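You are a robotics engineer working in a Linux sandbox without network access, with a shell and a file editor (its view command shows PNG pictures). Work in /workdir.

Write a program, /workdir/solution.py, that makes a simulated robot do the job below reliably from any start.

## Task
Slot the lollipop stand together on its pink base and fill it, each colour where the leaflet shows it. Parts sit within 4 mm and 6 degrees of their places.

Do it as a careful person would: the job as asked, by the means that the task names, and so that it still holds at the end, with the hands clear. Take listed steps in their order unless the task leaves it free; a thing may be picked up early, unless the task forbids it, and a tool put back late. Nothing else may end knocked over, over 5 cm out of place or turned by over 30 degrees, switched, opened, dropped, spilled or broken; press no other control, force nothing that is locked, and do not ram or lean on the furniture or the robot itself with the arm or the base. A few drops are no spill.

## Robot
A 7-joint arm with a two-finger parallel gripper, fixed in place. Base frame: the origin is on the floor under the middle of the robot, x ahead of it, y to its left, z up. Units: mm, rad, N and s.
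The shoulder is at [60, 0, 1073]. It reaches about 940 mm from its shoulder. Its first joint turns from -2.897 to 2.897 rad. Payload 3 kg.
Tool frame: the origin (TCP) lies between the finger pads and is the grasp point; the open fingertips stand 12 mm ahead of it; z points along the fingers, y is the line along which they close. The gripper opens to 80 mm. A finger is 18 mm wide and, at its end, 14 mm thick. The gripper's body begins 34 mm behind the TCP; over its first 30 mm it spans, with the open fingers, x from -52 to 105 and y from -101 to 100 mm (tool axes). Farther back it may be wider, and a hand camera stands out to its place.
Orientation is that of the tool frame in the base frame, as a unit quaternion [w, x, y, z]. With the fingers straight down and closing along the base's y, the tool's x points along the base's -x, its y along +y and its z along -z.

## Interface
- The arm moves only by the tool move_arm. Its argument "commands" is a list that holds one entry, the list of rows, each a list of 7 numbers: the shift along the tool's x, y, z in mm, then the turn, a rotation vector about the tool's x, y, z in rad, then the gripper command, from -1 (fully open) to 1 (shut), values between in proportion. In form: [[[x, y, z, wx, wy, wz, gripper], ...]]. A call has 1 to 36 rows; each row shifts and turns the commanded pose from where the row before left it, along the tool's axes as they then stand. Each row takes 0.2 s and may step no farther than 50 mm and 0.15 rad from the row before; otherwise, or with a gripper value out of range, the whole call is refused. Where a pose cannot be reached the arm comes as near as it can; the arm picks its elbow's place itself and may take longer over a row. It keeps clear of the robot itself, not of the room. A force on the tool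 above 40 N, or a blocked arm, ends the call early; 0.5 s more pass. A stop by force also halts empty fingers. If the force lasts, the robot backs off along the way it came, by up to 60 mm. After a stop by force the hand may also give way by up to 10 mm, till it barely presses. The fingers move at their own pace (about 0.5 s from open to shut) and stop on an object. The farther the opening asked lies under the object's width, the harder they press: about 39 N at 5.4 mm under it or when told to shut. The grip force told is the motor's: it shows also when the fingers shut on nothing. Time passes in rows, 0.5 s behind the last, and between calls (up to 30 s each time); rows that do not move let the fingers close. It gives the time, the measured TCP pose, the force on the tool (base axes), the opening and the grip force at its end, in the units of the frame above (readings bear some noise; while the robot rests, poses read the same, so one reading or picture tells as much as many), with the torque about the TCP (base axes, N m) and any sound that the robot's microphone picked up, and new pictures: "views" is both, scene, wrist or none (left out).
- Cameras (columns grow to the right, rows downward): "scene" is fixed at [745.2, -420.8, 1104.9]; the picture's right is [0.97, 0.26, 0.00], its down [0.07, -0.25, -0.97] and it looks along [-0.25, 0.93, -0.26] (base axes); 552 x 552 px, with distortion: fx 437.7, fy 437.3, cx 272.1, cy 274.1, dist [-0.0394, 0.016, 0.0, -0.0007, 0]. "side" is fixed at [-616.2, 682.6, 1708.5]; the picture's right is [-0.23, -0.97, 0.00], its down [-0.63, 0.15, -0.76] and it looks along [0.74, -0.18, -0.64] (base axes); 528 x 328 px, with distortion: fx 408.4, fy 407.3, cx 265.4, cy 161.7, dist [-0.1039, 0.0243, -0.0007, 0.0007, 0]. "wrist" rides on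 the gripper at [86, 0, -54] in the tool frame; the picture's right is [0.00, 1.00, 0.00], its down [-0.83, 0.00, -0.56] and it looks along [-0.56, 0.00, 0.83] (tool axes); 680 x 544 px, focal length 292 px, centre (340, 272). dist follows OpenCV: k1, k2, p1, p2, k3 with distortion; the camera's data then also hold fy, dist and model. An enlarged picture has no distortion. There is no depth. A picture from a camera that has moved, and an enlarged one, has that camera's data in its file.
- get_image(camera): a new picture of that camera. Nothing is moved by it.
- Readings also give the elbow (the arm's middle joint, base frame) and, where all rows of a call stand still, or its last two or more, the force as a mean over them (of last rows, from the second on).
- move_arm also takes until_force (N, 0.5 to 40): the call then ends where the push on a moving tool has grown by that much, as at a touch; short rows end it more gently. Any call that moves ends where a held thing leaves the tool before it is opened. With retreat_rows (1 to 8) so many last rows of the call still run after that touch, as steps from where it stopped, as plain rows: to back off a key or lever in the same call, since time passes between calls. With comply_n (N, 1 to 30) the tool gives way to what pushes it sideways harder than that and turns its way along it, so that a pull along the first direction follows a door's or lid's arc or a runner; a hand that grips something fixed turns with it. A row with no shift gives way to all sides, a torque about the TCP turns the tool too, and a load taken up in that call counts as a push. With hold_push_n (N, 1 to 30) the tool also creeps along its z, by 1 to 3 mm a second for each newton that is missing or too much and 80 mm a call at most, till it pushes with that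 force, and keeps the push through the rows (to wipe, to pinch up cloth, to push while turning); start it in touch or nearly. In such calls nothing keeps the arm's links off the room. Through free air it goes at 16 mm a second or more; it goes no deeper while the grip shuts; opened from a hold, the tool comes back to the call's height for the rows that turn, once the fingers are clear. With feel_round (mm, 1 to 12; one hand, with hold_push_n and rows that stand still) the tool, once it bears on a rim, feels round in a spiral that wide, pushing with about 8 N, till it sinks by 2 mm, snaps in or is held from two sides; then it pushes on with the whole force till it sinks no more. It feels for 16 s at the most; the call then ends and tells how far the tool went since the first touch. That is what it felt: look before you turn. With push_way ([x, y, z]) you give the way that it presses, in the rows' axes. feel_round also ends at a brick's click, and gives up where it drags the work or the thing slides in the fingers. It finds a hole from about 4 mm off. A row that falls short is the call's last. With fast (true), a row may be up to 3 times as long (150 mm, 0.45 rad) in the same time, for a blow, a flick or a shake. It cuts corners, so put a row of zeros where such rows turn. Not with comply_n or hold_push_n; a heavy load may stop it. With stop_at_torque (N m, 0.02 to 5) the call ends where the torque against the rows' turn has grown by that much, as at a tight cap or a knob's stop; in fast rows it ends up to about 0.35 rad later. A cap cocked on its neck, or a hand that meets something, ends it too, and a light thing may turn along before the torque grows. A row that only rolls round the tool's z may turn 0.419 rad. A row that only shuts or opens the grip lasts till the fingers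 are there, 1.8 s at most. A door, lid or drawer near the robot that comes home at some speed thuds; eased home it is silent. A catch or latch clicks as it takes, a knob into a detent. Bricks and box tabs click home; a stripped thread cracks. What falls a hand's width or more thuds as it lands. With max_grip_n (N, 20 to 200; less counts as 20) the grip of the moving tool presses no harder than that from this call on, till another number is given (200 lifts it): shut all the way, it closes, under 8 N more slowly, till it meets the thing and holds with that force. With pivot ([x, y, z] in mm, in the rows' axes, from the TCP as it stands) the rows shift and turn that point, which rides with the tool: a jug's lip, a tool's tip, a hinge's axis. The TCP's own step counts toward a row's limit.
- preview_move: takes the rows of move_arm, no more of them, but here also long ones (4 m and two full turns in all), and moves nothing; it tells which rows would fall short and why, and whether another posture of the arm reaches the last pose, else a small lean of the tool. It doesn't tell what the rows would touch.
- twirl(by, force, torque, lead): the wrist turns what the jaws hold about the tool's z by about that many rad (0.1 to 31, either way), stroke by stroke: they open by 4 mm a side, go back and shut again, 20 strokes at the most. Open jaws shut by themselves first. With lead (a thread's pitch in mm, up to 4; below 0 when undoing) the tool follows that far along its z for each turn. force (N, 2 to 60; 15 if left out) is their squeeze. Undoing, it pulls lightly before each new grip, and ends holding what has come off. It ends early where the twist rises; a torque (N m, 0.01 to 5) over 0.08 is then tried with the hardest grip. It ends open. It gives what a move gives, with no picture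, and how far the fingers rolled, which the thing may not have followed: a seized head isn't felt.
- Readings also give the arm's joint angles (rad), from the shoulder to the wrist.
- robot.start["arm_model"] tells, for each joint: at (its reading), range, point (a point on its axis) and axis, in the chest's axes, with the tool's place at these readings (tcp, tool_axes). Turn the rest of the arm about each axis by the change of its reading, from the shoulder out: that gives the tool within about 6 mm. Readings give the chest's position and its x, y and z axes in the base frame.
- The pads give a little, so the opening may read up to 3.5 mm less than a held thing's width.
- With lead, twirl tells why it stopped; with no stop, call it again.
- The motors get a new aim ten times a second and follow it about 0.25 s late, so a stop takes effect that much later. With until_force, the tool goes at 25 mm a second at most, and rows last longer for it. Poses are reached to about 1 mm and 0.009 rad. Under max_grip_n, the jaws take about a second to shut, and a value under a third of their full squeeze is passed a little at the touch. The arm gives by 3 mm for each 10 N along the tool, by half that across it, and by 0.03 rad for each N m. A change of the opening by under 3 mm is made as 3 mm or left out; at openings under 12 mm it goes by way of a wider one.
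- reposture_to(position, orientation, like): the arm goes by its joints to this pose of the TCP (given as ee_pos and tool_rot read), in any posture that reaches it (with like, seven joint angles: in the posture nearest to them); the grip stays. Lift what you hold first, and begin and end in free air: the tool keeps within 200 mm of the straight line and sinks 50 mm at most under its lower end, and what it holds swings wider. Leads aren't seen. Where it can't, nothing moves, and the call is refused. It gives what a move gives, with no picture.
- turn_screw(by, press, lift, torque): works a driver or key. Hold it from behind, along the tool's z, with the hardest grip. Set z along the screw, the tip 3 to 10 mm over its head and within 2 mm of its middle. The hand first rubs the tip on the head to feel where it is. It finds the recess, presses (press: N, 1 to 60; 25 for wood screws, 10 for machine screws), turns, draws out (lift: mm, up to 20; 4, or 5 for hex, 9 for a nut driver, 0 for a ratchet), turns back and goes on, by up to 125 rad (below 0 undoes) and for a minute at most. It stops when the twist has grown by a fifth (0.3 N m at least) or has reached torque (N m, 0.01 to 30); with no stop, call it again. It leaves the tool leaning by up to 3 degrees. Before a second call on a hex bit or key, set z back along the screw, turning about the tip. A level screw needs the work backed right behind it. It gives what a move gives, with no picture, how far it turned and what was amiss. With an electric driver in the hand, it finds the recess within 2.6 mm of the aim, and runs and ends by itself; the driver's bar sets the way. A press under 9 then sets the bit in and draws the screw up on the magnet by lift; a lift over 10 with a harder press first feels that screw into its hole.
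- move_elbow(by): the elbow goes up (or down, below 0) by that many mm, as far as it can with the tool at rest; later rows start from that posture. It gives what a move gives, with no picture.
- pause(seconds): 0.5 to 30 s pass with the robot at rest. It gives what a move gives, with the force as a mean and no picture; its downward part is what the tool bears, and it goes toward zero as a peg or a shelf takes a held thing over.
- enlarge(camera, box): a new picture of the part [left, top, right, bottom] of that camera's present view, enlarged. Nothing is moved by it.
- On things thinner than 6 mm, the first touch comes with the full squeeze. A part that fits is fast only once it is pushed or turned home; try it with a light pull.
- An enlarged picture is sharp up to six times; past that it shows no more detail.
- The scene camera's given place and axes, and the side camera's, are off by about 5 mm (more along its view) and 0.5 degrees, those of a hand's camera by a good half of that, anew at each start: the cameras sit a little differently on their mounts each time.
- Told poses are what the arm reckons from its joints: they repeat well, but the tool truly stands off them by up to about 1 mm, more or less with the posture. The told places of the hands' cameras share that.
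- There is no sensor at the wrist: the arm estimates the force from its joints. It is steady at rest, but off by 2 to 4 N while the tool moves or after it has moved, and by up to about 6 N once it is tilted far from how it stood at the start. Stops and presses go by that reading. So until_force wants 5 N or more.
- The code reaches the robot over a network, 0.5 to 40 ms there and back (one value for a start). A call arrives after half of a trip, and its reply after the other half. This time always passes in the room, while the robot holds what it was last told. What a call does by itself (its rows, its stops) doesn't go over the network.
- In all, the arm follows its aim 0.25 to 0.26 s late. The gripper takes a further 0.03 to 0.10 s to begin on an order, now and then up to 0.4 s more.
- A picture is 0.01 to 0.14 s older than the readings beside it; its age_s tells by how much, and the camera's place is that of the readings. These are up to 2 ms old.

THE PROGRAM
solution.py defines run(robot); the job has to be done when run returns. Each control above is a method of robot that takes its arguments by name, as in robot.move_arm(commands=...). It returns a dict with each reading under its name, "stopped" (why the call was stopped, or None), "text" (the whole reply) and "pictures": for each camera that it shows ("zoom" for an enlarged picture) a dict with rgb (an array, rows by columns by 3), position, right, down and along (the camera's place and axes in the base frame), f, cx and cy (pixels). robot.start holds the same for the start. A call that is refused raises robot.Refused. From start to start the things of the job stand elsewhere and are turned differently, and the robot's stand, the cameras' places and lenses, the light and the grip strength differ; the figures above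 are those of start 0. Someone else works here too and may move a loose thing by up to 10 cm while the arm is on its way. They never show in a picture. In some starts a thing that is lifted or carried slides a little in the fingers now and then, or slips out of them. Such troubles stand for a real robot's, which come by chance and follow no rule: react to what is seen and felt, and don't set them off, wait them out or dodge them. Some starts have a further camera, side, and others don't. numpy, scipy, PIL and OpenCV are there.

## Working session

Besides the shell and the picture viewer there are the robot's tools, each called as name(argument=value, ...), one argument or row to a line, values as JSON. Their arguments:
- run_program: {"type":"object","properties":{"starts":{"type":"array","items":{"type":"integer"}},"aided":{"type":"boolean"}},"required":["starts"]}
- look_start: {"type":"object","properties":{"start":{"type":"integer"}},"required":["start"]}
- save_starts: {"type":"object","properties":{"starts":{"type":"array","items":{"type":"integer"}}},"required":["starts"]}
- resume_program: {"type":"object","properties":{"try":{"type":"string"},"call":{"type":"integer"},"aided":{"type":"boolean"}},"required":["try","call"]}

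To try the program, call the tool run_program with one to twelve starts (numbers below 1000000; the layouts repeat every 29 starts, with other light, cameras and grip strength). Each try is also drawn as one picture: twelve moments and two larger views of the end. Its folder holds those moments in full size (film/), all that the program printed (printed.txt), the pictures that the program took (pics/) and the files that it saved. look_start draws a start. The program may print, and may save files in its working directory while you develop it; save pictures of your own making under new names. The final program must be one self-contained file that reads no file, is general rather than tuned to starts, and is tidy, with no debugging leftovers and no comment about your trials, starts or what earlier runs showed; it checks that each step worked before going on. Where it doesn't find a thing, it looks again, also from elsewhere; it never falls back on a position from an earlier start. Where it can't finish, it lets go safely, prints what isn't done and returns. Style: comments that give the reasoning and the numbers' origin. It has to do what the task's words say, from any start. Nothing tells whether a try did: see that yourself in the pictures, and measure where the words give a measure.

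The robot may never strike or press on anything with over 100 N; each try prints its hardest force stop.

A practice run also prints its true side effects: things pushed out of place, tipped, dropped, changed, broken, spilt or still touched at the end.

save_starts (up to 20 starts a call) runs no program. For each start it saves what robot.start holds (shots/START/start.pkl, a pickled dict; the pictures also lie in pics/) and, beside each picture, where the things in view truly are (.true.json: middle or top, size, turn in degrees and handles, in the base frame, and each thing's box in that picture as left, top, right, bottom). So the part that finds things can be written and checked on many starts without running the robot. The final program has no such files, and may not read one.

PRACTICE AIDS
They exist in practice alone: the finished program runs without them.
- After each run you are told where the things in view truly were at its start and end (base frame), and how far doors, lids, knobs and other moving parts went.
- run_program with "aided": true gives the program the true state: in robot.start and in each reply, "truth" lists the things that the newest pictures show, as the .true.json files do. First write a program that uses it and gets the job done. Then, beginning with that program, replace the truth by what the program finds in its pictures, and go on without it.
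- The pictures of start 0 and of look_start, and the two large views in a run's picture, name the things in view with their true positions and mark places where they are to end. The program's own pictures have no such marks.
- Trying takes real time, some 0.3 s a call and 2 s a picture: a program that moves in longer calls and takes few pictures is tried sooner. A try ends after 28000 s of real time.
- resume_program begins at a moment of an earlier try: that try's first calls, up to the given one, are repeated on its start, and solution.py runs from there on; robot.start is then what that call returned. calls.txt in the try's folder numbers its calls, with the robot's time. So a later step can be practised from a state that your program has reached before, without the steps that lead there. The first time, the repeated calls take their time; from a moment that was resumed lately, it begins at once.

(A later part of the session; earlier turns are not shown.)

View /workdir/runs/063_start5044/film.png

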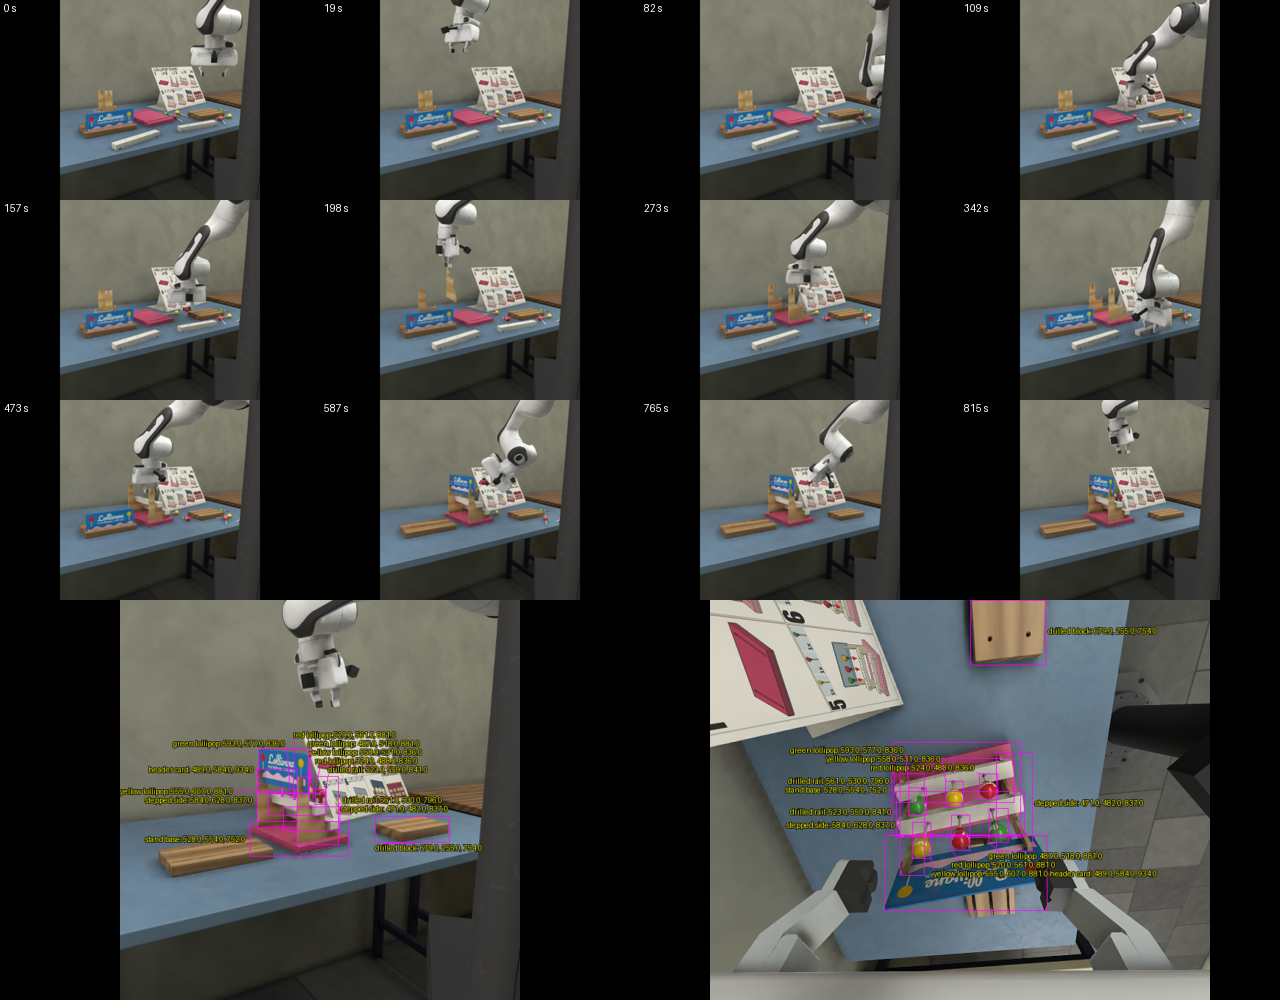

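```bash
cd /workdir && ls; ls dev; cat src/h_stand.py; cat src/c_shapes.py
```

```text
__pycache__
cr.py
crop.py
dev
ed.py
ends
mk.sh
pics
runs
shots
show.py
solution.py
src
start0
summ.sh
tools.py
v
cal5.npy
calib0.py
drop.py
ends.py
ex_base.py
final_v2.py
final_v3.py
final_v4.py
final_v5.py
final_v6.py
jumps.py
kin.py
lint.py
moved.py
overlay.py
roll.py
scenes.pkl
slips.py
t_1004.py
t_5018.py
t_colour.py
t_fallen.py
t_held.py
t_holes.py
t_jump.py
t_lean.py
t_plan.py
t_push.py
t_rack.py
t_rays.py
t_reach.py
t_route.py
t_shift.py
t_sits.py
t_survey.py
t_tilt.py
t_white.py
tilts.py
track.py
track2.py
truthscene.py
white.pkl
# ---------------------------------------------------------------------------------------------------------------------
# The stand. Its frame is the base's: seen from the front, x runs to the right and y to the back.
# ---------------------------------------------------------------------------------------------------------------------

SLOT_FLOOR = BASE_HEIGHT - SLOT_DEPTH
FULCRUM = shift((HOLE_DEPTH / 2 - STICK_END) * Z)  # the point of its stick about which a lollipop tips in its hole


class Place:
    """Where a part belongs, the places that bear it, and the thing that sits there."""

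    def __init__(self, name, shape, pose, bearers):
        self.name, self.shape, self.pose, self.bearers, self.thing = name, shape, pose, bearers, None
        self.searches_left, self.pushes_left, self.nudges_left = 2, 5, 4  # to find its thing, free it, set it straight
        self.put_off_at = None  # how many places were empty when this one was last put off
        self.given_up = False


class Stand:
    def __init__(self, base, rows):
        """places are in the order of the leaflet's steps."""
        self.base, self.rest = base, base.pose
        sides = [Place(name + " side", SIDE, shift(x, 0, SLOT_FLOOR) @ turn(np.pi / 2 * Z), [])
                 for name, x in (("left", -SLOT_X), ("right", SLOT_X))]
        rails = [Place(name + " rail", RAIL, shift(0, y, SLOT_FLOOR + height - RAIL_NOTCH), sides)
                 for name, (y, height) in zip(("back", "front"), SEATS)]
        self.card = Place("header card", CARD, shift(0, FORK_X, SLOT_FLOOR + FORK_FLOOR - CARD_NOTCH), sides)
        holes = [Place(f"{colour} lollipop in the {rail.name}", LOLLIPOPS[colour],
                       rail.pose @ shift(x, 0, RAIL_HEIGHT - HOLE_DEPTH + STICK_END), [rail])
                 for rail, row in zip(rails, rows)  # the far end of a row first, so that the hand need not reach over
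                 for x, colour in sorted(zip(HOLE_XS, row), key=lambda hole: -norm(carry(base.pose, hole[0] * X)))]
        self.places = [*sides, *rails[::-1], self.card, *holes]  # the low rail first: it spaces the sides

    @property
    def things(self):
        return [self.base] + [place.thing for place in self.places if place.thing]

    def due(self, place):
        """The pose that a part has in a stand without play."""
        return self.base.pose @ place.pose

    def opening(self, place):
        """The pose in which a part meets its bearers as they stand: a side can lean by 4 degrees in its slot."""
        due = self.due(place)
        foot = carry(due, place.shape.feet.mean(0) + RAIL_NOTCH * Z)
        offsets = [carry(bearer.thing.pose @ inv(self.due(bearer)), foot) - foot for bearer in place.bearers]
        return shift(np.mean(offsets, 0) * [1, 1, 0]) @ due if offsets else due

    def empty(self):
        """The places that are still to be filled."""
        return [place for place in self.places if not place.thing and not place.given_up]

    def put_off(self, place, why):
        """Lets the other holes go first, and gives this one up once that fills none. A panel or rail cannot wait."""
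        if not isinstance(place.shape, Lollipop):
            raise Stuck(why)
        left = len(self.empty())
        place.given_up, place.put_off_at = left in (1, place.put_off_at), left
        print("Not finished:" if place.given_up else "Left for later:", why)
        self.places.remove(place)
        self.places.append(place)

    def coming(self, place):
        """Stand-ins for the parts that will have been added by the time this place is filled."""
        return [Thing(other.shape, self.due(other)) for other in self.empty()[:self.empty().index(place)]]

    def lean(self, place):
        """How far a lollipop's ball stands to the right of its hole and behind it."""
        return (place.thing.pose - self.opening(place))[:3, 3] @ self.base.pose[:3, :2]

    def leans(self, place):
        """A side no longer rights itself from 2.4 degrees on. A lollipop leans by 5 degrees against the middle of a
        wall of its hole, but can roll on into a corner, and passes 6 degrees once its ball has gone 4 mm that way."""
        if isinstance(place.shape, Lollipop):
            return np.abs(self.lean(place)).min() > 2.5
        return place.shape is SIDE and abs(place.thing.pose[:3, 2] @ self.base.pose[:3, 0]) > 1.2 * DEG

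    def to_straighten(self):
        """Sides at once, but lollipops, which keep rolling, only when all else is done."""
        return [place for place in self.places if place.thing and place.nudges_left and self.leans(place)
                and (place.shape is SIDE or not self.empty())]

    def shift_to(self, pose):
        change = pose @ inv(self.base.pose)
        for thing in self.things:
            thing.pose = change @ thing.pose

    def fit(self, views, scene):
        """Brings the poses of base, sides and rails up to date. False if the stand is not seen where it was."""
        self.shift_to(self.rest)
        places = [place for place in self.places if place.thing and place.shape in (SIDE, RAIL)]
        frame = [self.base] + [place.thing for place in places]
        whole = np.array([1.5, 1.5, 1, 0.003, 0.003, 0.008])

        def arrange(values):
            base = self.rest @ shift((values[:6] * whole)[:3]) @ turn((values[:6] * whole)[3:])
            return [base] + [base @ place.pose @ (shift(0.4 * a, 0.3 * b, 0) @ turn(0.03 * c * X) if place.shape is SIDE
                                                  else shift(1.5 * a, 0.5 * b, 0.4 * c))
                             for place, (a, b, c) in zip(places, values[6:].reshape(-1, 3))]

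        fit = Fit([thing.shape for thing in frame], views, arrange, 3 + 3 * len(frame), boxes_of(scene.things, frame))
        if fit.share > 0.5:
            self.shift_to(fit.pose)
            for thing, pose in zip(frame, fit.poses):
                thing.pose = pose
        return fit.share > 0.5

    def find(self, views, scene):
        """Looks for the stand all about the place where it stood."""
        first = self.rest
        tops = scene.plan(views, BASE_HEIGHT).matches(["pink"], rectangle(236, 156), rectangle(276, 196))
        for guess in [first] + [nearest_alike(BASE, raised(top, -BASE_HEIGHT), first) for top in tops[:1]]:
            self.shift_to(guess)
            self.rest = fit_things(self.things, views, (6, 6, 0.3), (0.001, 0.001, 0.05),
                                   boxes_of(scene.things, self.things)).pose
            if self.fit(views, scene):
                return
        self.rest = first
        self.shift_to(first)

    def sits(self, place, views, scene):
        """Whether a part that was let go has its feet home and leans only by its play. None if it is not seen well."""
        thing, screens = place.thing, boxes_of(scene.things, [place.thing])
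        fit = fit_things([thing], views, 2, 0.04, screens)
        if fit.support < 0.7 and isinstance(place.shape, Lollipop):  # it may have tipped against another wall
            tipped = [self.opening(place) @ FULCRUM @ turn(6 * DEG * level(angle * DEG)) @ inv(FULCRUM)
                      for angle in range(0, 360, 45)]
            fit = max(fit, *(fit_things([Thing(place.shape, pose)], views, 2, 0.04, screens) for pose in tipped),
                      key=lambda other: other.seen * other.closeness * (1.3 if other is fit else 1))
        if scene.gone(thing, fit.pose, views) or (fit.samples > 60 and fit.share < 0.35):
            return False
        if not fit.good:
            return None
        goal, thing.pose = nearest_alike(place.shape, self.opening(place), fit.pose), fit.pose
        off = np.abs(carry(fit.pose, place.shape.feet) - carry(goal, place.shape.feet))
        return bool(np.all(off < np.maximum([4, 4, 0], place.shape.home)) and apart(fit.pose, goal)[1] < 12 * DEG)


# ---------------------------------------------------------------------------------------------------------------------
# The kit. Sizes are measured in enlarged pictures of the parts. Each part's origin is the middle of its underside, with
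# x along its length; a lollipop's is the middle of its ball, with the stick pointing down.
# ---------------------------------------------------------------------------------------------------------------------

BASE_HEIGHT, SLOT_X, SLOT_DEPTH = 24.0, 92.0, 14.0
SIDE_HEIGHT, POST_X, POST_WIDTH, FORK_X, FORK_FLOOR = 175.0, 48.5, 33.0, 48.0, 150.0
SEATS = ((6.0, 85.0), (-42.0, 40.0))  # middle and height of a side's back and front seat for a rail
LIP_HEIGHT = 10.0
RAIL_WIDTH, RAIL_HEIGHT, RAIL_NOTCH, HOLE_XS, HOLE_DEPTH = 30.0, 22.0, 5.0, (-56.0, 0.0, 56.0), 18.0
CARD_HEIGHT, CARD_THICKNESS, CARD_NOTCH = 92.0, 3.0, 12.0
BALL_RADIUS, FRILL_RADIUS, STICK_RADIUS, STICK_START, STICK_END = 13.6, 6.2, 1.97, 22.3, 77.5
GROOVE_YS, GROOVE_FLOOR, HOLDER_HEIGHT = (-44.0, 0.0, 44.0), 6.0, 26.0
SHEET = shift(5 * Z) @ turn(-30 * DEG * X)  # the A3 sheet on its easel: x to the reader's right, z up the page
FLAVOURS = ("red", "yellow", "green")


def edge(start, end, normal_a, normal_b):
    """Samples of a convex edge: rows of place, direction and the normals of the two faces that meet in it."""
    start, end = np.array(start, float), np.array(end, float)
    count = int(max(2, 2.5 * np.sqrt(norm(end - start))))  # short edges get more than their share: they fix the ends
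    places = start + np.outer((np.arange(count) + 1) / (count + 1), end - start)
    return np.hstack([places, np.tile(np.r_[unit(end - start), normal_a, normal_b], (count, 1))])


def prism(outline, thickness):
    """Edges of a panel in the xz plane, from its outline taken anticlockwise."""
    corners = np.insert(np.array(outline, float), 1, 0, axis=1)
    half, edges = thickness / 2 * Y, []
    for before, here, after in zip(np.roll(corners, 1, 0), corners, np.roll(corners, -1, 0)):
        behind, ahead = np.cross(Y, unit(here - before)), np.cross(Y, unit(after - here))
        edges += [edge(here + s * half, after + s * half, ahead, s * Y) for s in (1, -1)]
        if behind @ unit(after - here) < -0.4:  # a convex corner, and not a step of a rounding
            edges.append(edge(here - half, here + half, behind, ahead))
    return np.vstack(edges)


def slab(length, width, top, bottom=0):
    return prism([(-length / 2, bottom), (length / 2, bottom), (length / 2, top), (-length / 2, top)], width)


def notched(height, half_notch, depth, rounding=0):
    """Outline of a part, 216 mm long, whose two notches go over the sides."""
    notch = [(-half_notch, 0), (-half_notch, depth), (half_notch, depth), (half_notch, 0)]
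    corner = [(108 - rounding * (1 - np.cos(angle)), height - rounding * (1 - np.sin(angle)))
              for angle in np.linspace(0, np.pi / 2, 5 if rounding else 1)]
    return [(-108, 0), *[(at + x, z) for at in (-SLOT_X, SLOT_X) for x, z in notch], (108, 0),
            *corner, *[(-x, z) for x, z in corner[::-1]]]


def rim(corners, lean):
    """Edges round an opening, taken anticlockwise from above, whose wall leans out by that much from upright."""
    return np.vstack([edge(a, b, Z, np.cos(lean) * np.cross(Z, unit(b - a)) + np.sin(lean) * Z)
                      for a, b in zip(corners, np.roll(corners, -1, 0))])


class Shape:
    """What a kind of thing looks like (colour, edges) and what room it takes (boxes, balls)."""

    def __init__(self, name, colour, boxes, edges=None, least_score=1.2):
        self.name, self.colour, self.boxes, self.edges = name, colour, boxes, edges
        self.balls = balls_in(boxes, 8)
        self.inside = self.balls[::1 + len(self.balls) // 150, :3]
        self.least_score = least_score  # share of the edges seen plus share of the inside that has the colour

    def outline(self, eye):
        """Places, directions and outward normals of the edges that face the eye; creases have no outward normal."""
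        places, directions, a, b = np.split(self.edges, 4, axis=1)
        sees_a, sees_b = (((eye - places) * normal).sum(1) > 0 for normal in (a, b))
        shown = (sees_a | sees_b) & ~hidden(places, eye, self.boxes, grow=-0.11 * self.boxes[0][1].min())
        return places[shown], directions[shown], ((a + b) * (sees_a ^ sees_b)[:, None])[shown]


class Part(Shape):
    """A shape whose feet go into the stand, and find their way from play off.

    snags are the heights above their place at which the feet can meet something instead, from the first to the last.
    sag is about how far it can slide down in the fingers and still be held: it is carried that much higher.
    bias is how much too high it tends to be measured in the hand, which happens to a thing that is seen edge on.
    """

    def __init__(self, *shape, feet, snags, play, sag, bias=0):
        super().__init__(*shape)
        self.feet, self.play, self.sag = np.array(feet, float), play, sag
        self.entry, self.home = snags[0], 0.56 * snags[-1] + bias  # below home it is past the last snag


class Lollipop(Part):
    PROFILE = ([(18 - down, down, -1) for down in (9, 10.3, 11.6, 13)]  # radius, way down from the ball's middle, slope
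               + [(0.44 * down - 3, down, 0.44) for down in (17, 19, 21)]
               + [(STICK_RADIUS, down, 0) for down in np.linspace(STICK_START + 4, STICK_END - 4, 9)])

    def __init__(self, colour):
        super().__init__(colour + " lollipop", colour, [
            box(0, 0, 0, 0, 0, 0, BALL_RADIUS), box(0, 0, 0, 0, -18, -18, 7),
            box(0, 0, 0, 0, STICK_RADIUS - STICK_END, -STICK_START, STICK_RADIUS)],
            feet=[-STICK_END * Z], snags=[HOLE_DEPTH], play=2, sag=10)
        self.balls = balls_in(self.boxes, 3)
        self.inside = 9 * unit(np.array(list(itertools.product((-1, 0, 1), repeat=3))))

    def outline(self, eye):
        """The limbs of the ball, of the wrapper's neck and of the stick, the frill's rim and the stick's end."""
        across = unit(np.cross(Z, eye))
        around = np.arange(0, 360, 9)[:, None] * DEG
        lean = BALL_RADIUS / norm(eye)
        ring = np.cos(around) * across + np.sin(around) * np.cross(unit(eye), across)
        normals = np.sqrt(max(0, 1 - lean ** 2)) * ring + lean * unit(eye)
        rows = [np.r_[BALL_RADIUS * n, unit(np.cross(n, eye)), n] for n in normals if n[2] > -0.45]
        for (radius, down, flare), s in itertools.product(self.PROFILE, (1, -1)):
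            facing = (radius - flare * (eye[2] + down)) / max(norm(eye[:2]), 1)  # where the eye's ray grazes the cone
            if abs(facing) < 0.6:
                spoke = facing * np.cross(across, Z) + s * np.sqrt(1 - facing ** 2) * across
                rows.append(np.r_[radius * spoke - down * Z, unit(Z - flare * spoke), unit(spoke + flare * Z)])
        height = unit(eye + STICK_START * Z)[2]
        if abs(height) < 0.35:  # the crimped rim makes a clean line only when it is seen nearly edge on
            for angle in np.array([-55, -45, -35, -25, 25, 35, 45, 55]) * DEG:
                spoke = np.cos(angle) * np.copysign(1, height) * np.cross(across, Z) + np.sin(angle) * across
                rows.append(np.r_[FRILL_RADIUS * spoke - STICK_START * Z, np.cross(Z, spoke), -Z])
        end = (STICK_RADIUS - STICK_END) * Z
        beyond = -unit(np.cross(eye - end, across))
        for angle in np.linspace(-0.6, 0.6, 7):
            n = np.cos(angle) * beyond + np.sin(angle) * across
            rows.append(np.r_[end + STICK_RADIUS * n, unit(np.cross(n, eye - end)), n])
        places, directions, normals = np.split(np.array(rows), 3, axis=1)
        rays = unit(eye - places)
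        behind_ball = (norm(np.cross(places, rays), axis=1) < BALL_RADIUS + 1) & ((places * rays).sum(1) < -5)
        return places[~behind_ball], directions[~behind_ball], normals[~behind_ball]


BASE = Shape("base", "pink", [box(-118, 118, -78, 78, 0, BASE_HEIGHT)], np.vstack(
    [slab(236, 156, BASE_HEIGHT, 4)]  # it stands on feet
    + [rim(np.insert(rectangle(6.8, 131) + [x, 0], 2, BASE_HEIGHT - 0.8, axis=1), 0)
       for x in (-SLOT_X, SLOT_X)]))  # the dark of a slot begins below its chamfer
SIDE = Part("side", "wood", [
    box(-65, 65, -3, 3, 0, 40), box(-65, -57.5, -3, 3, 30, 50), box(-26.5, -10, -3, 3, 30, 50),
    box(-18, 65, -3, 3, 30, 85), box(-18, -9.5, -3, 3, 75, 95), box(21.5, 40, -3, 3, 75, 95),
    box(32, 65, -3, 3, 75, 150), box(32, 46, -3, 3, 140, 175), box(50, 65, -3, 3, 140, 175)], prism([
        (-65, 0), (65, 0), (65, 175), (51.7, 175), (50, 172), (50, 150), (46, 150), (46, 172), (44.3, 175), (32, 175),
        (32, 95), (23, 95), (21.5, 92.5), (21.5, 85), (-9.5, 85), (-9.5, 92.5), (-11, 95), (-18, 95), (-18, 50),
        (-25, 50), (-26.5, 47.5), (-26.5, 40), (-57.5, 40), (-57.5, 47.5), (-59, 50), (-65, 50)], 6),
    feet=[-65 * X, 65 * X], snags=[SLOT_DEPTH], play=1.5, sag=20)
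RAIL = Part("rail", "white", [box(-108, 108, -15, 15, 0, RAIL_HEIGHT)], np.vstack(
    [prism(notched(RAIL_HEIGHT, 3.5, RAIL_NOTCH), RAIL_WIDTH)]
    + [rim(np.array([3.9 * level(a) + [x, 0, RAIL_HEIGHT] for a in np.arange(0, 360, 30) * DEG]), 45 * DEG)
       for x in HOLE_XS]),
    feet=[-SLOT_X * X, SLOT_X * X], snags=[LIP_HEIGHT + RAIL_NOTCH, RAIL_NOTCH], play=1, sag=5)
CARD = Part("card", "blue", [box(-108, 108, -1.5, 1.5, 0, CARD_HEIGHT)],
            prism(notched(CARD_HEIGHT, 3.7, CARD_NOTCH, 4), CARD_THICKNESS), 0.65,
            feet=[-SLOT_X * X, SLOT_X * X], snags=[SIDE_HEIGHT - FORK_FLOOR + CARD_NOTCH, CARD_NOTCH],
            play=1, sag=15, bias=2.5)
HOLDER = Shape("panel holder", "wood", [box(-115, 115, -62, 62, 0, HOLDER_HEIGHT)],
               slab(230, 124, HOLDER_HEIGHT), 0.9)
BLOCK = Shape("drilled block", "wood", [box(-90, 90, -55, 55, 0, 28)], slab(180, 110, 28))
LEAFLET = Shape("leaflet", "white", moved(SHEET, [box(-210, 210, 0, 4, 0, 297)]),
                (slab(420, 1, 297).reshape(-1, 3) @ SHEET[:3, :3].T).reshape(-1, 12) + np.pad(SHEET[:3, 3], (0, 9)))
LOLLIPOPS = {colour: Lollipop(colour) for colour in FLAVOURS}
KIT = {LEAFLET: 1, SIDE: 2, RAIL: 2, CARD: 1, **dict.fromkeys(LOLLIPOPS.values(), 2)}


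class Thing:
    """One thing on the table, in the hand or in the stand."""

    def __init__(self, shape, pose):
        self.shape, self.pose = shape, pose

    @property
    def boxes(self):
        return moved(self.pose, self.shape.boxes)

    @property
    def middle(self):
        return carry(self.pose, self.shape.balls[:, :3].mean(0))


def rolled(pose, quarters):
    """A rail's pose, turned about its length by so many quarter turns."""
    return pose @ shift(RAIL_HEIGHT / 2 * Z) @ turn(quarters * np.pi / 2 * X) @ shift(-RAIL_HEIGHT / 2 * Z)


def quarters_over(thing):
    """By how many quarter turns a lying rail has rolled over."""
    x, y, z = thing.pose[2, :3]
    return round(np.arctan2(y, z) / (np.pi / 2)) if thing.shape is RAIL and abs(x) < 0.8 else 0


def lying(thing, height):
    """The nearest pose in which a thing lies on a level surface: on its underside, or on ball and stick's end."""
    up = Z
    if isinstance(thing.shape, Lollipop):
        dip = np.arcsin((BALL_RADIUS - STICK_RADIUS) / (STICK_END - STICK_RADIUS))
        up, height = np.cos(dip) * level(heading(thing.pose[:3, 2])) + np.sin(dip) * Z, height + BALL_RADIUS
    return shift(*thing.pose[:2, 3], height) @ swing(thing.pose[:3, 2], up) @ shift(-thing.pose[:3, 3]) @ thing.pose


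def on_end(rail, height):
    """The hand is too wide to roll a rail back at the table. Stood on end, it can be taken by the right faces."""
    return shift(*rail.pose[:2, 3], height + 108) @ turn(np.pi / 2 * Y)


def boxes_of(things, but=()):
    return [b for thing in things if thing not in but for b in thing.boxes]
```

```bash
cd /workdir && sed -n 1,330p src/i_job.py
```

```text
# ---------------------------------------------------------------------------------------------------------------------
# The job
# ---------------------------------------------------------------------------------------------------------------------

TOUCH = 9.0  # N; the force reading is off by up to 4 N on the move
AWKWARD = 4.5  # a dearer grip than this is so cramped that the thing is better laid elsewhere first
PATIENCE = 30  # steps without a further place being filled


class Job:
    def __init__(self, robot):
        self.arm, self.scene, self.stand = Arm(robot), Scene(), None
        self.held, self.hold = None, None  # the thing in the hand and its pose in the tool frame
        self.sag = 0  # how much lower than that it may hang
        self.pick, self.origin = None, None  # how and from what pose it was taken
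        self.to_blame = []  # the posture to blame if something now goes wrong
        self.trouble = None  # the last Retry, until things have been looked at again
        self.unseen = []  # the places that the last inspection could not judge
        self.way_is_clear = self.approved = False

    def planner(self, but=(), also=()):
        things = [thing for thing in (*self.scene.things, *also) if thing not in (*but, self.held)]
        return Planner(self.arm.kinematics, self.scene, things)

    @property
    def base(self):
        return self.scene.all(BASE)[0]

    def loose(self, shape):
        return [thing for thing in self.scene.all(shape) if thing not in self.stand.things]

    def lost(self, thing, why):
        """Forgets a thing whose place is no longer known, and gives the Retry that has it looked for."""
        self.scene.things.remove(thing)
        return Retry(f"the {thing.shape.name} {why}")

    # Moving ----------------------------------------------------------------------------------------------------------

    def check_hold(self):
        if self.held:
            self.held.pose = self.arm.tool @ self.hold
            if self.arm.opening < 0.4 * self.pick.width:
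                thing, self.held = self.held, None
                raise self.lost(thing, "has slipped out")

    def move(self, goal, **options):
        self.arm.move(goal, **options)
        self.check_hold()

    def travel(self, posture):
        balls = hand_balls(round(self.arm.opening))
        if self.held:
            load = self.held.shape.balls
            sagging = inv(self.arm.tool) @ raised(self.held.pose, -self.sag)
            balls = np.vstack([balls, np.c_[carry(sagging, load[:, :3]), load[:, 3]]])
        self.to_blame, planner = [posture], self.planner()
        for leg in planner.route(self.arm.posture, posture, balls, bool(self.held)):
            self.arm.swing_through(leg)
            if not self.arm.stopped and (self.arm.short or np.abs(self.arm.posture - leg[-1]).max() > 0.35):
                self.arm.reposture(leg[-1], planner.headroom(self.arm.posture, leg[-1], balls))
            self.check_hold()
            if self.arm.short:
                raise Retry("the arm was stopped on its way")

    # Looking ---------------------------------------------------------------------------------------------------------

    def look_down(self, point, yaw=0, tilt=0.1):
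        """A list of one view of a point, or of none. It is taken from over shoulder height, above all on a table."""
        shoulder, planner = self.arm.kinematics.shoulder, self.planner()
        out = (point - shoulder) * [1, 1, 0]
        for radius in np.arange(np.clip(norm(out), 520, 850), 400, -40):
            tool = (shift(shoulder + radius * unit(out) + 30 * Z) @ turn((heading(out) + yaw * DEG) * Z)
                    @ shift((330 * tilt - 150) * X) @ turn(tilt * Y) @ DOWN)  # the point is then in mid picture
            reach = planner.for_arm(planner.for_hand(backed(tool, -STAND_OFF), 66, 0))
            if reach.cost < AWKWARD:
                with contextlib.suppress(NoWay):
                    self.travel(reach.empty)
                    self.to_blame = []
                    return [self.arm.look()]
        return []

    def look_round(self, point):
        """Views of a point from the left, from above and from the right."""
        return self.look_down(point, -80, 0.2) + self.look_down(point, 0, 0.5) + self.look_down(point, 80, 0.2)

    def beside(self, point, degrees, radius=600):
        """A point at a handy distance from the shoulder, that much further round it."""
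        shoulder = self.arm.kinematics.shoulder
        return shoulder + radius * level(heading(point - shoulder) + degrees * DEG)

    def find_base(self):
        """Looks round for the base, first where the room camera sees pink. Learns the camera's place and the table."""
        overview, first = View(self.arm.picture("scene"), Camera()), self.arm.tool[:3, 3]
        for _, middle, _ in blobs(overview, "pink", 7)[:1]:
            first = overview.at_height(middle, self.arm.kinematics.shoulder[2] - 300)  # at about a table's height
        for aside in (0, 30, -30, 60, -60, 90, -90, 120, -120):
            for eye, direction in base_rays(self.arm.balance_white(self.look_down(self.beside(first, aside)))):
                middle = eye + 400 * direction / max(-direction[2], 0.3)
                views = [view for aside in (-50, -25, 0, 25) for view in self.look_down(self.beside(middle, aside))]
                views = self.arm.balance_white(views + self.look_round(middle))
                rays = base_rays(views)
                middle = meeting_point(rays) if len(rays) > 1 else middle
                for top in Plan(views, middle, 200, middle[2]).matches(["pink"], rectangle(236, 156),
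                                                                       rectangle(276, 196))[:1]:
                    base = Thing(BASE, raised(top, -BASE_HEIGHT))
                    for _ in range(2):
                        fit = calibrate(self.arm.camera, base, views)
                        base.pose = fit.pose
                    if fit.good:
                        self.scene.things, self.scene.table_height = [base], base.pose[2, 3]
                        self.scene.table_outline = Plan(views, middle, 900, base.pose[2, 3]).table_outline()
                        return views
                    self.arm.camera.offset = np.eye(4)
        raise Stuck("the pink base was not found")

    def complete_scene(self, views):
        """Finds what is not known yet, looking from further places for as long as something is missing."""
        self.scene.find_missing(views)
        for aside, radius in ((-25, 700), (20, 700), (-50, 600), (0, 500), (45, 600), (0, 850)):
            if not self.scene.missing():
                break
            views = views[-3:] + self.look_round(self.beside(self.base.middle, aside, radius))
            self.scene.find_missing(views)

    def survey(self):
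        self.arm.set_fingers(80)
        views = self.find_base()
        self.complete_scene(views)
        for leaflet in self.scene.all(LEAFLET):
            rows = read_leaflet(leaflet, views) or read_leaflet(leaflet, self.look_round(carry(leaflet.pose, 150 * X)))
            if rows:
                self.choose_front(rows)
                self.stand = Stand(self.base, rows)
                return
        raise Stuck("the leaflet could not be read")

    def choose_front(self, rows):
        """The base is the same both ways round. The stand faces the arm or the lollipops, unless it is cramped so."""
        sweets = [thing.middle for thing in self.scene.things if isinstance(thing.shape, Lollipop)]
        front = unit(self.arm.kinematics.shoulder - self.base.middle)
        front += sum(0.1 * unit(sweet - self.base.middle) for sweet in sweets)
        parts = [thing for thing in self.scene.things if isinstance(thing.shape, Part)]

        def cost(pose):
            stand = Stand(Thing(BASE, pose), rows)
            return 2.5 * (pose[:3, 1] @ front > 0) + max(
                self.planner(parts, stand.coming(place)).ease_of(place.shape, stand.due(place))
                for place in stand.places if isinstance(place.shape, Lollipop))

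        self.base.pose = min(alike_poses(BASE, self.base.pose), key=cost)

    def look_again(self):
        """Forgets whatever is no longer where it was, and finds it anew."""
        self.arm.set_fingers(80)
        views = self.trouble.views + self.look_round(self.arm.tool[:3, 3])
        if not self.stand.fit(views, self.scene):
            views += self.look_round(self.base.middle)
            self.stand.find(views, self.scene)
        for thing in [thing for thing in self.scene.things if thing not in self.stand.things]:
            fit = fit_things([thing], views, 2, 0.02, boxes_of(self.scene.things, [thing]))
            if self.scene.gone(thing, thing.pose, views) or (fit.samples > 60 and not fit.good):
                self.scene.things.remove(thing)
            elif fit.support > 0.7 and apart(fit.pose, thing.pose)[0] > 5:  # more than such far views err by
                thing.pose = fit.pose
        for place in self.stand.empty()[:1]:  # a part that slipped out may have fallen into its place
            if place.shape.name in self.scene.missing():
                place.thing = Thing(place.shape, self.stand.due(place))
                if (self.stand.sits(place, views, self.scene)
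                        and self.stand.sits(place, self.look_round(self.base.middle), self.scene)):
                    self.scene.things.append(place.thing)
                else:
                    place.thing = None
        self.complete_scene(views)
        self.trouble, self.way_is_clear = None, False

    def fit_stand(self, views):
        if not self.stand.fit(views, self.scene):
            raise Retry("the stand is not where it was")

    def fit_held(self, view, just_taken=False):
        """Measures the thing's pose in the hand, if it is seen. It can slide and pivot along the pads, not across."""
        shape, tool, screens = self.held.shape, self.arm.tool, boxes_of(self.scene.things, [self.held])
        by_ball = self.pick.width == BALL_WIDTH  # a ball turns every way, but cannot go far and still be held
        turns, views = np.array([0.04] * 3 if by_ball else [0.01, 0.03, 0.01]), [view]

        def fit_from(pose, doubt):
            along = 2 * (min(doubt, 0.75) if by_ball else doubt)
            deeper = 0.1 * along if shape is CARD and view in views else along  # edge on, it shows little of its depth
            return fit_things([Thing(shape, pose)], views, (along, 1, deeper), turns * doubt, screens, tool)

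        fit = fit_from(self.held.pose, 1 if just_taken else 0.15)
        if fit.support < 0.7 and shape is CARD:
            corner = min(carry(self.held.pose, shape.balls[:, :3]), key=lambda point: view.project(point)[1])
            views = self.arm.look_closely(view, [corner, tool[:3, 3]])
            fit = fit_from(self.held.pose, 0.5)
        if fit.support < 0.7 and not (by_ball and self.hold[0, 2] > 0.3):  # a stick that points away shows too little
            down = unit(carry(turn(-turn_of(tool)), -Z) * [1, 0, 1])
            slides, pivots, twists = (((0, 5), range(-54, 55, 18), (0, -14, 14)) if by_ball
                                      else (range(0, 41, 4), range(-30, 31, 3), (0,)))
            guesses = np.array([tool @ shift(slide * down) @ turn(pivot * DEG * Y) @ turn(twist * DEG * Z) @ self.hold
                                for slide in slides for pivot in pivots for twist in twists])
            if not by_ball:
                filled = colour_share(views, carry_each(guesses, shape.inside), shape.colour, [])
                guesses = [*guesses[len(pivots) // 2::len(pivots)], *guesses[np.argsort(-filled)[:24:2]]]
            fits = [fit_from(self.held.pose, 1)] + [fit_from(fit_from(pose, 3).pose, 1) for pose in guesses]
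            least = max(0.7, fit.support + 0.15) if fit.good else 0.55  # hiding edges must not pass for seeing them
            fit = max((other for other in fits if other.good and other.support > least and other.seen > fit.seen + 5),
                      key=lambda other: other.support + other.closeness, default=fit)
        if fit.good and by_ball:  # how far off its tip is has to be told from sizes, so a pixel's error counts
            views = self.arm.look_closely(view, carry(fit.pose, [BALL_RADIUS * Z, -STICK_END * Z]))
            fit = max(fit_from(fit.pose, 0.5), fit, key=lambda other: other.good and other.support > 0.55)
        if fit.good:
            self.held.pose, self.hold = fit.pose, inv(tool) @ fit.pose
        seen = fit.good or fit.share > 0.6  # most of its edges, though not all that a measurement needs
        self.sag = shape.sag if seen else 60
        return seen

    # Taking and leaving ----------------------------------------------------------------------------------------------

    def approach(self, thing, reach):
        self.arm.set_fingers(reach.gap)
        self.travel(reach.empty)
        tool = reach.tool
        for distance in (20, 0):  # it may be moved at any time, so it is looked at before each leg
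            view = self.arm.look()
            fit = self.scene.locate(thing, [view], (2.5, 2.5, 0.7), (0.015, 0.015, 0.04))
            if fit.support < 0.7:
                fit = max(fit, self.scene.locate(thing, [view], 4, 0.08), key=lambda fit: fit.closeness * fit.good)
            change = fit.pose @ inv(thing.pose)
            seen = fit.good and (fit.support > 0.85 or not self.scene.gone(thing, fit.pose, [view]))
            thing.pose = fit.pose if seen else thing.pose
            if not seen or apart(change @ tool, tool)[0] > 7:  # farther than the room that a grip is planned with
                self.move(backed(tool))
                raise Retry(f"the {thing.shape.name} is not where it was", view)
            tool = shift(carry(change, tool[:3, 3])) @ turn(turn_of(change) * Z) @ shift(-tool[:3, 3]) @ tool
            self.move(backed(tool, distance), step=5, until_force=TOUCH)
            if apart(self.arm.tool, backed(tool, distance))[0] > 4:
                self.move(backed(tool))
                raise Retry(f"something is in the way to the {thing.shape.name}")

    def take(self, thing, pick):
        self.approach(thing, pick)
        self.arm.set_fingers(0)
        if abs(self.arm.opening - pick.width) > min(4, 0.6 * pick.width):
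            self.arm.set_fingers(pick.gap)
            self.move(backed(self.arm.aim))
            raise Retry(f"the fingers missed the {thing.shape.name}")
        self.held, self.hold, self.pick, self.origin = thing, inv(self.arm.tool) @ thing.pose, pick, thing.pose
        self.move(raised(self.arm.aim, pick.rise), step=8)
        gripped = inv(self.hold)[:3, 3]
        self.fit_held(self.arm.look(), just_taken=True)
        if norm(carry(self.hold, gripped)) > (4 if thing.shape is CARD else 9):
            self.leave_at(self.origin @ inv(self.hold), pick.gap)
            raise Retry(f"the {thing.shape.name} has slid in the fingers")

    def release(self, gap):
        self.held.pose, self.held = self.arm.tool @ self.hold, None
        self.arm.set_fingers(self.arm.opening + 0.3)  # takes the squeeze off before the pads part from it
        self.arm.set_fingers(gap)
        self.move(backed(self.arm.aim), step=8)

    def bring_over(self, pose):
        """Carries the held thing to above a pose, and sets the hand anew if it slides. Gives the reach and a view."""
        shape, goals = self.held.shape, alike_poses(self.held.shape, pose)
        for _ in range(4):
            feet = carry(self.hold, shape.feet)
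            drop = self.planner().delivery(shape, self.hold, self.pick.width, goals, self.arm.posture)
            if drop.cost >= IMPOSSIBLE:
                break
            self.travel(drop.laden)
            view = self.arm.look()
            self.fit_held(view)
            if norm(carry(self.hold, shape.feet) - feet, axis=1).max() < 8:
                return drop, view
        return None, None

    def leave_at(self, tool, gap):
        """Goes down towards a pose of the hand until the held thing is borne, and lets go."""
        self.move(raised(tool, max(0, self.arm.tool[2, 3] - tool[2, 3])))
        self.move(raised(tool, -30), step=2.5, until_force=TOUCH)
        self.move(raised(self.arm.tool, 0.3))  # takes the strain off it
        self.release(gap)

    def put_down(self, *spots):
        """Sets the held thing down: at a given spot if that can be done, else at a free one or where it came from."""
        thing = self.held
        free = () if thing.shape in (SIDE, CARD) else itertools.islice(self.planner().free_spots(thing), 40)
        for spot in itertools.chain(spots, (spot for _, spot in free), [self.origin]):
            drop, _ = self.bring_over(spot)
            if drop:
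                return self.leave_at(nearest_alike(thing.shape, spot, thing.pose) @ inv(self.hold), drop.gap)
        self.travel(self.pick.laden)
        self.leave_at(self.pick.tool, self.pick.gap)
        raise self.lost(thing, "has turned in the fingers")

    # Slotting in -----------------------------------------------------------------------------------------------------

    def misfit(self, goal):
        """How far each foot of the held thing is from its place."""
        return carry(self.held.pose, self.held.shape.feet) - carry(goal, self.held.shape.feet)

    def goal_of(self, place):
        return nearest_alike(place.shape, self.stand.opening(place), self.held.pose)

    def sight(self):
        """Measures the held thing and the stand in one picture, so that the camera's errors cancel."""
        view = self.arm.look()
        if not self.fit_held(view):
            raise Retry(f"the {self.held.shape.name} is not seen in the hand")
        if self.held.shape is not SIDE:  # a side this low hides its slot, so the measurement from higher up stands
            self.fit_stand([view])

    def hover(self, place, aside):
        """Brings the feet just over their place. The hand turns only in steps of half a degree, so that comes first."""
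        lift = shift(aside * np.cross(Z, self.arm.tool[:3, 1]) + (place.shape.entry + 4) * Z)
        for _ in range(3):
            self.move(lift @ self.goal_of(place) @ inv(self.hold), step=8)
            self.sight()
            above = lift @ self.goal_of(place)
            uneven = np.ptp(self.misfit(above), axis=0).max()
            if uneven < 1.5 and np.all(np.less(apart(self.held.pose, above), (5, 1.5 * DEG))):
                break
        for _ in range(3):
            off = self.misfit(above).mean(0)
            if np.all(np.abs(off) < [0.55, 0.55, 1.5]):
                break
            self.move(shift(-off) @ self.arm.aim, step=5)

    def lower(self, place):
        """Goes down until something is felt, and tells how high over its place each foot then is."""
```

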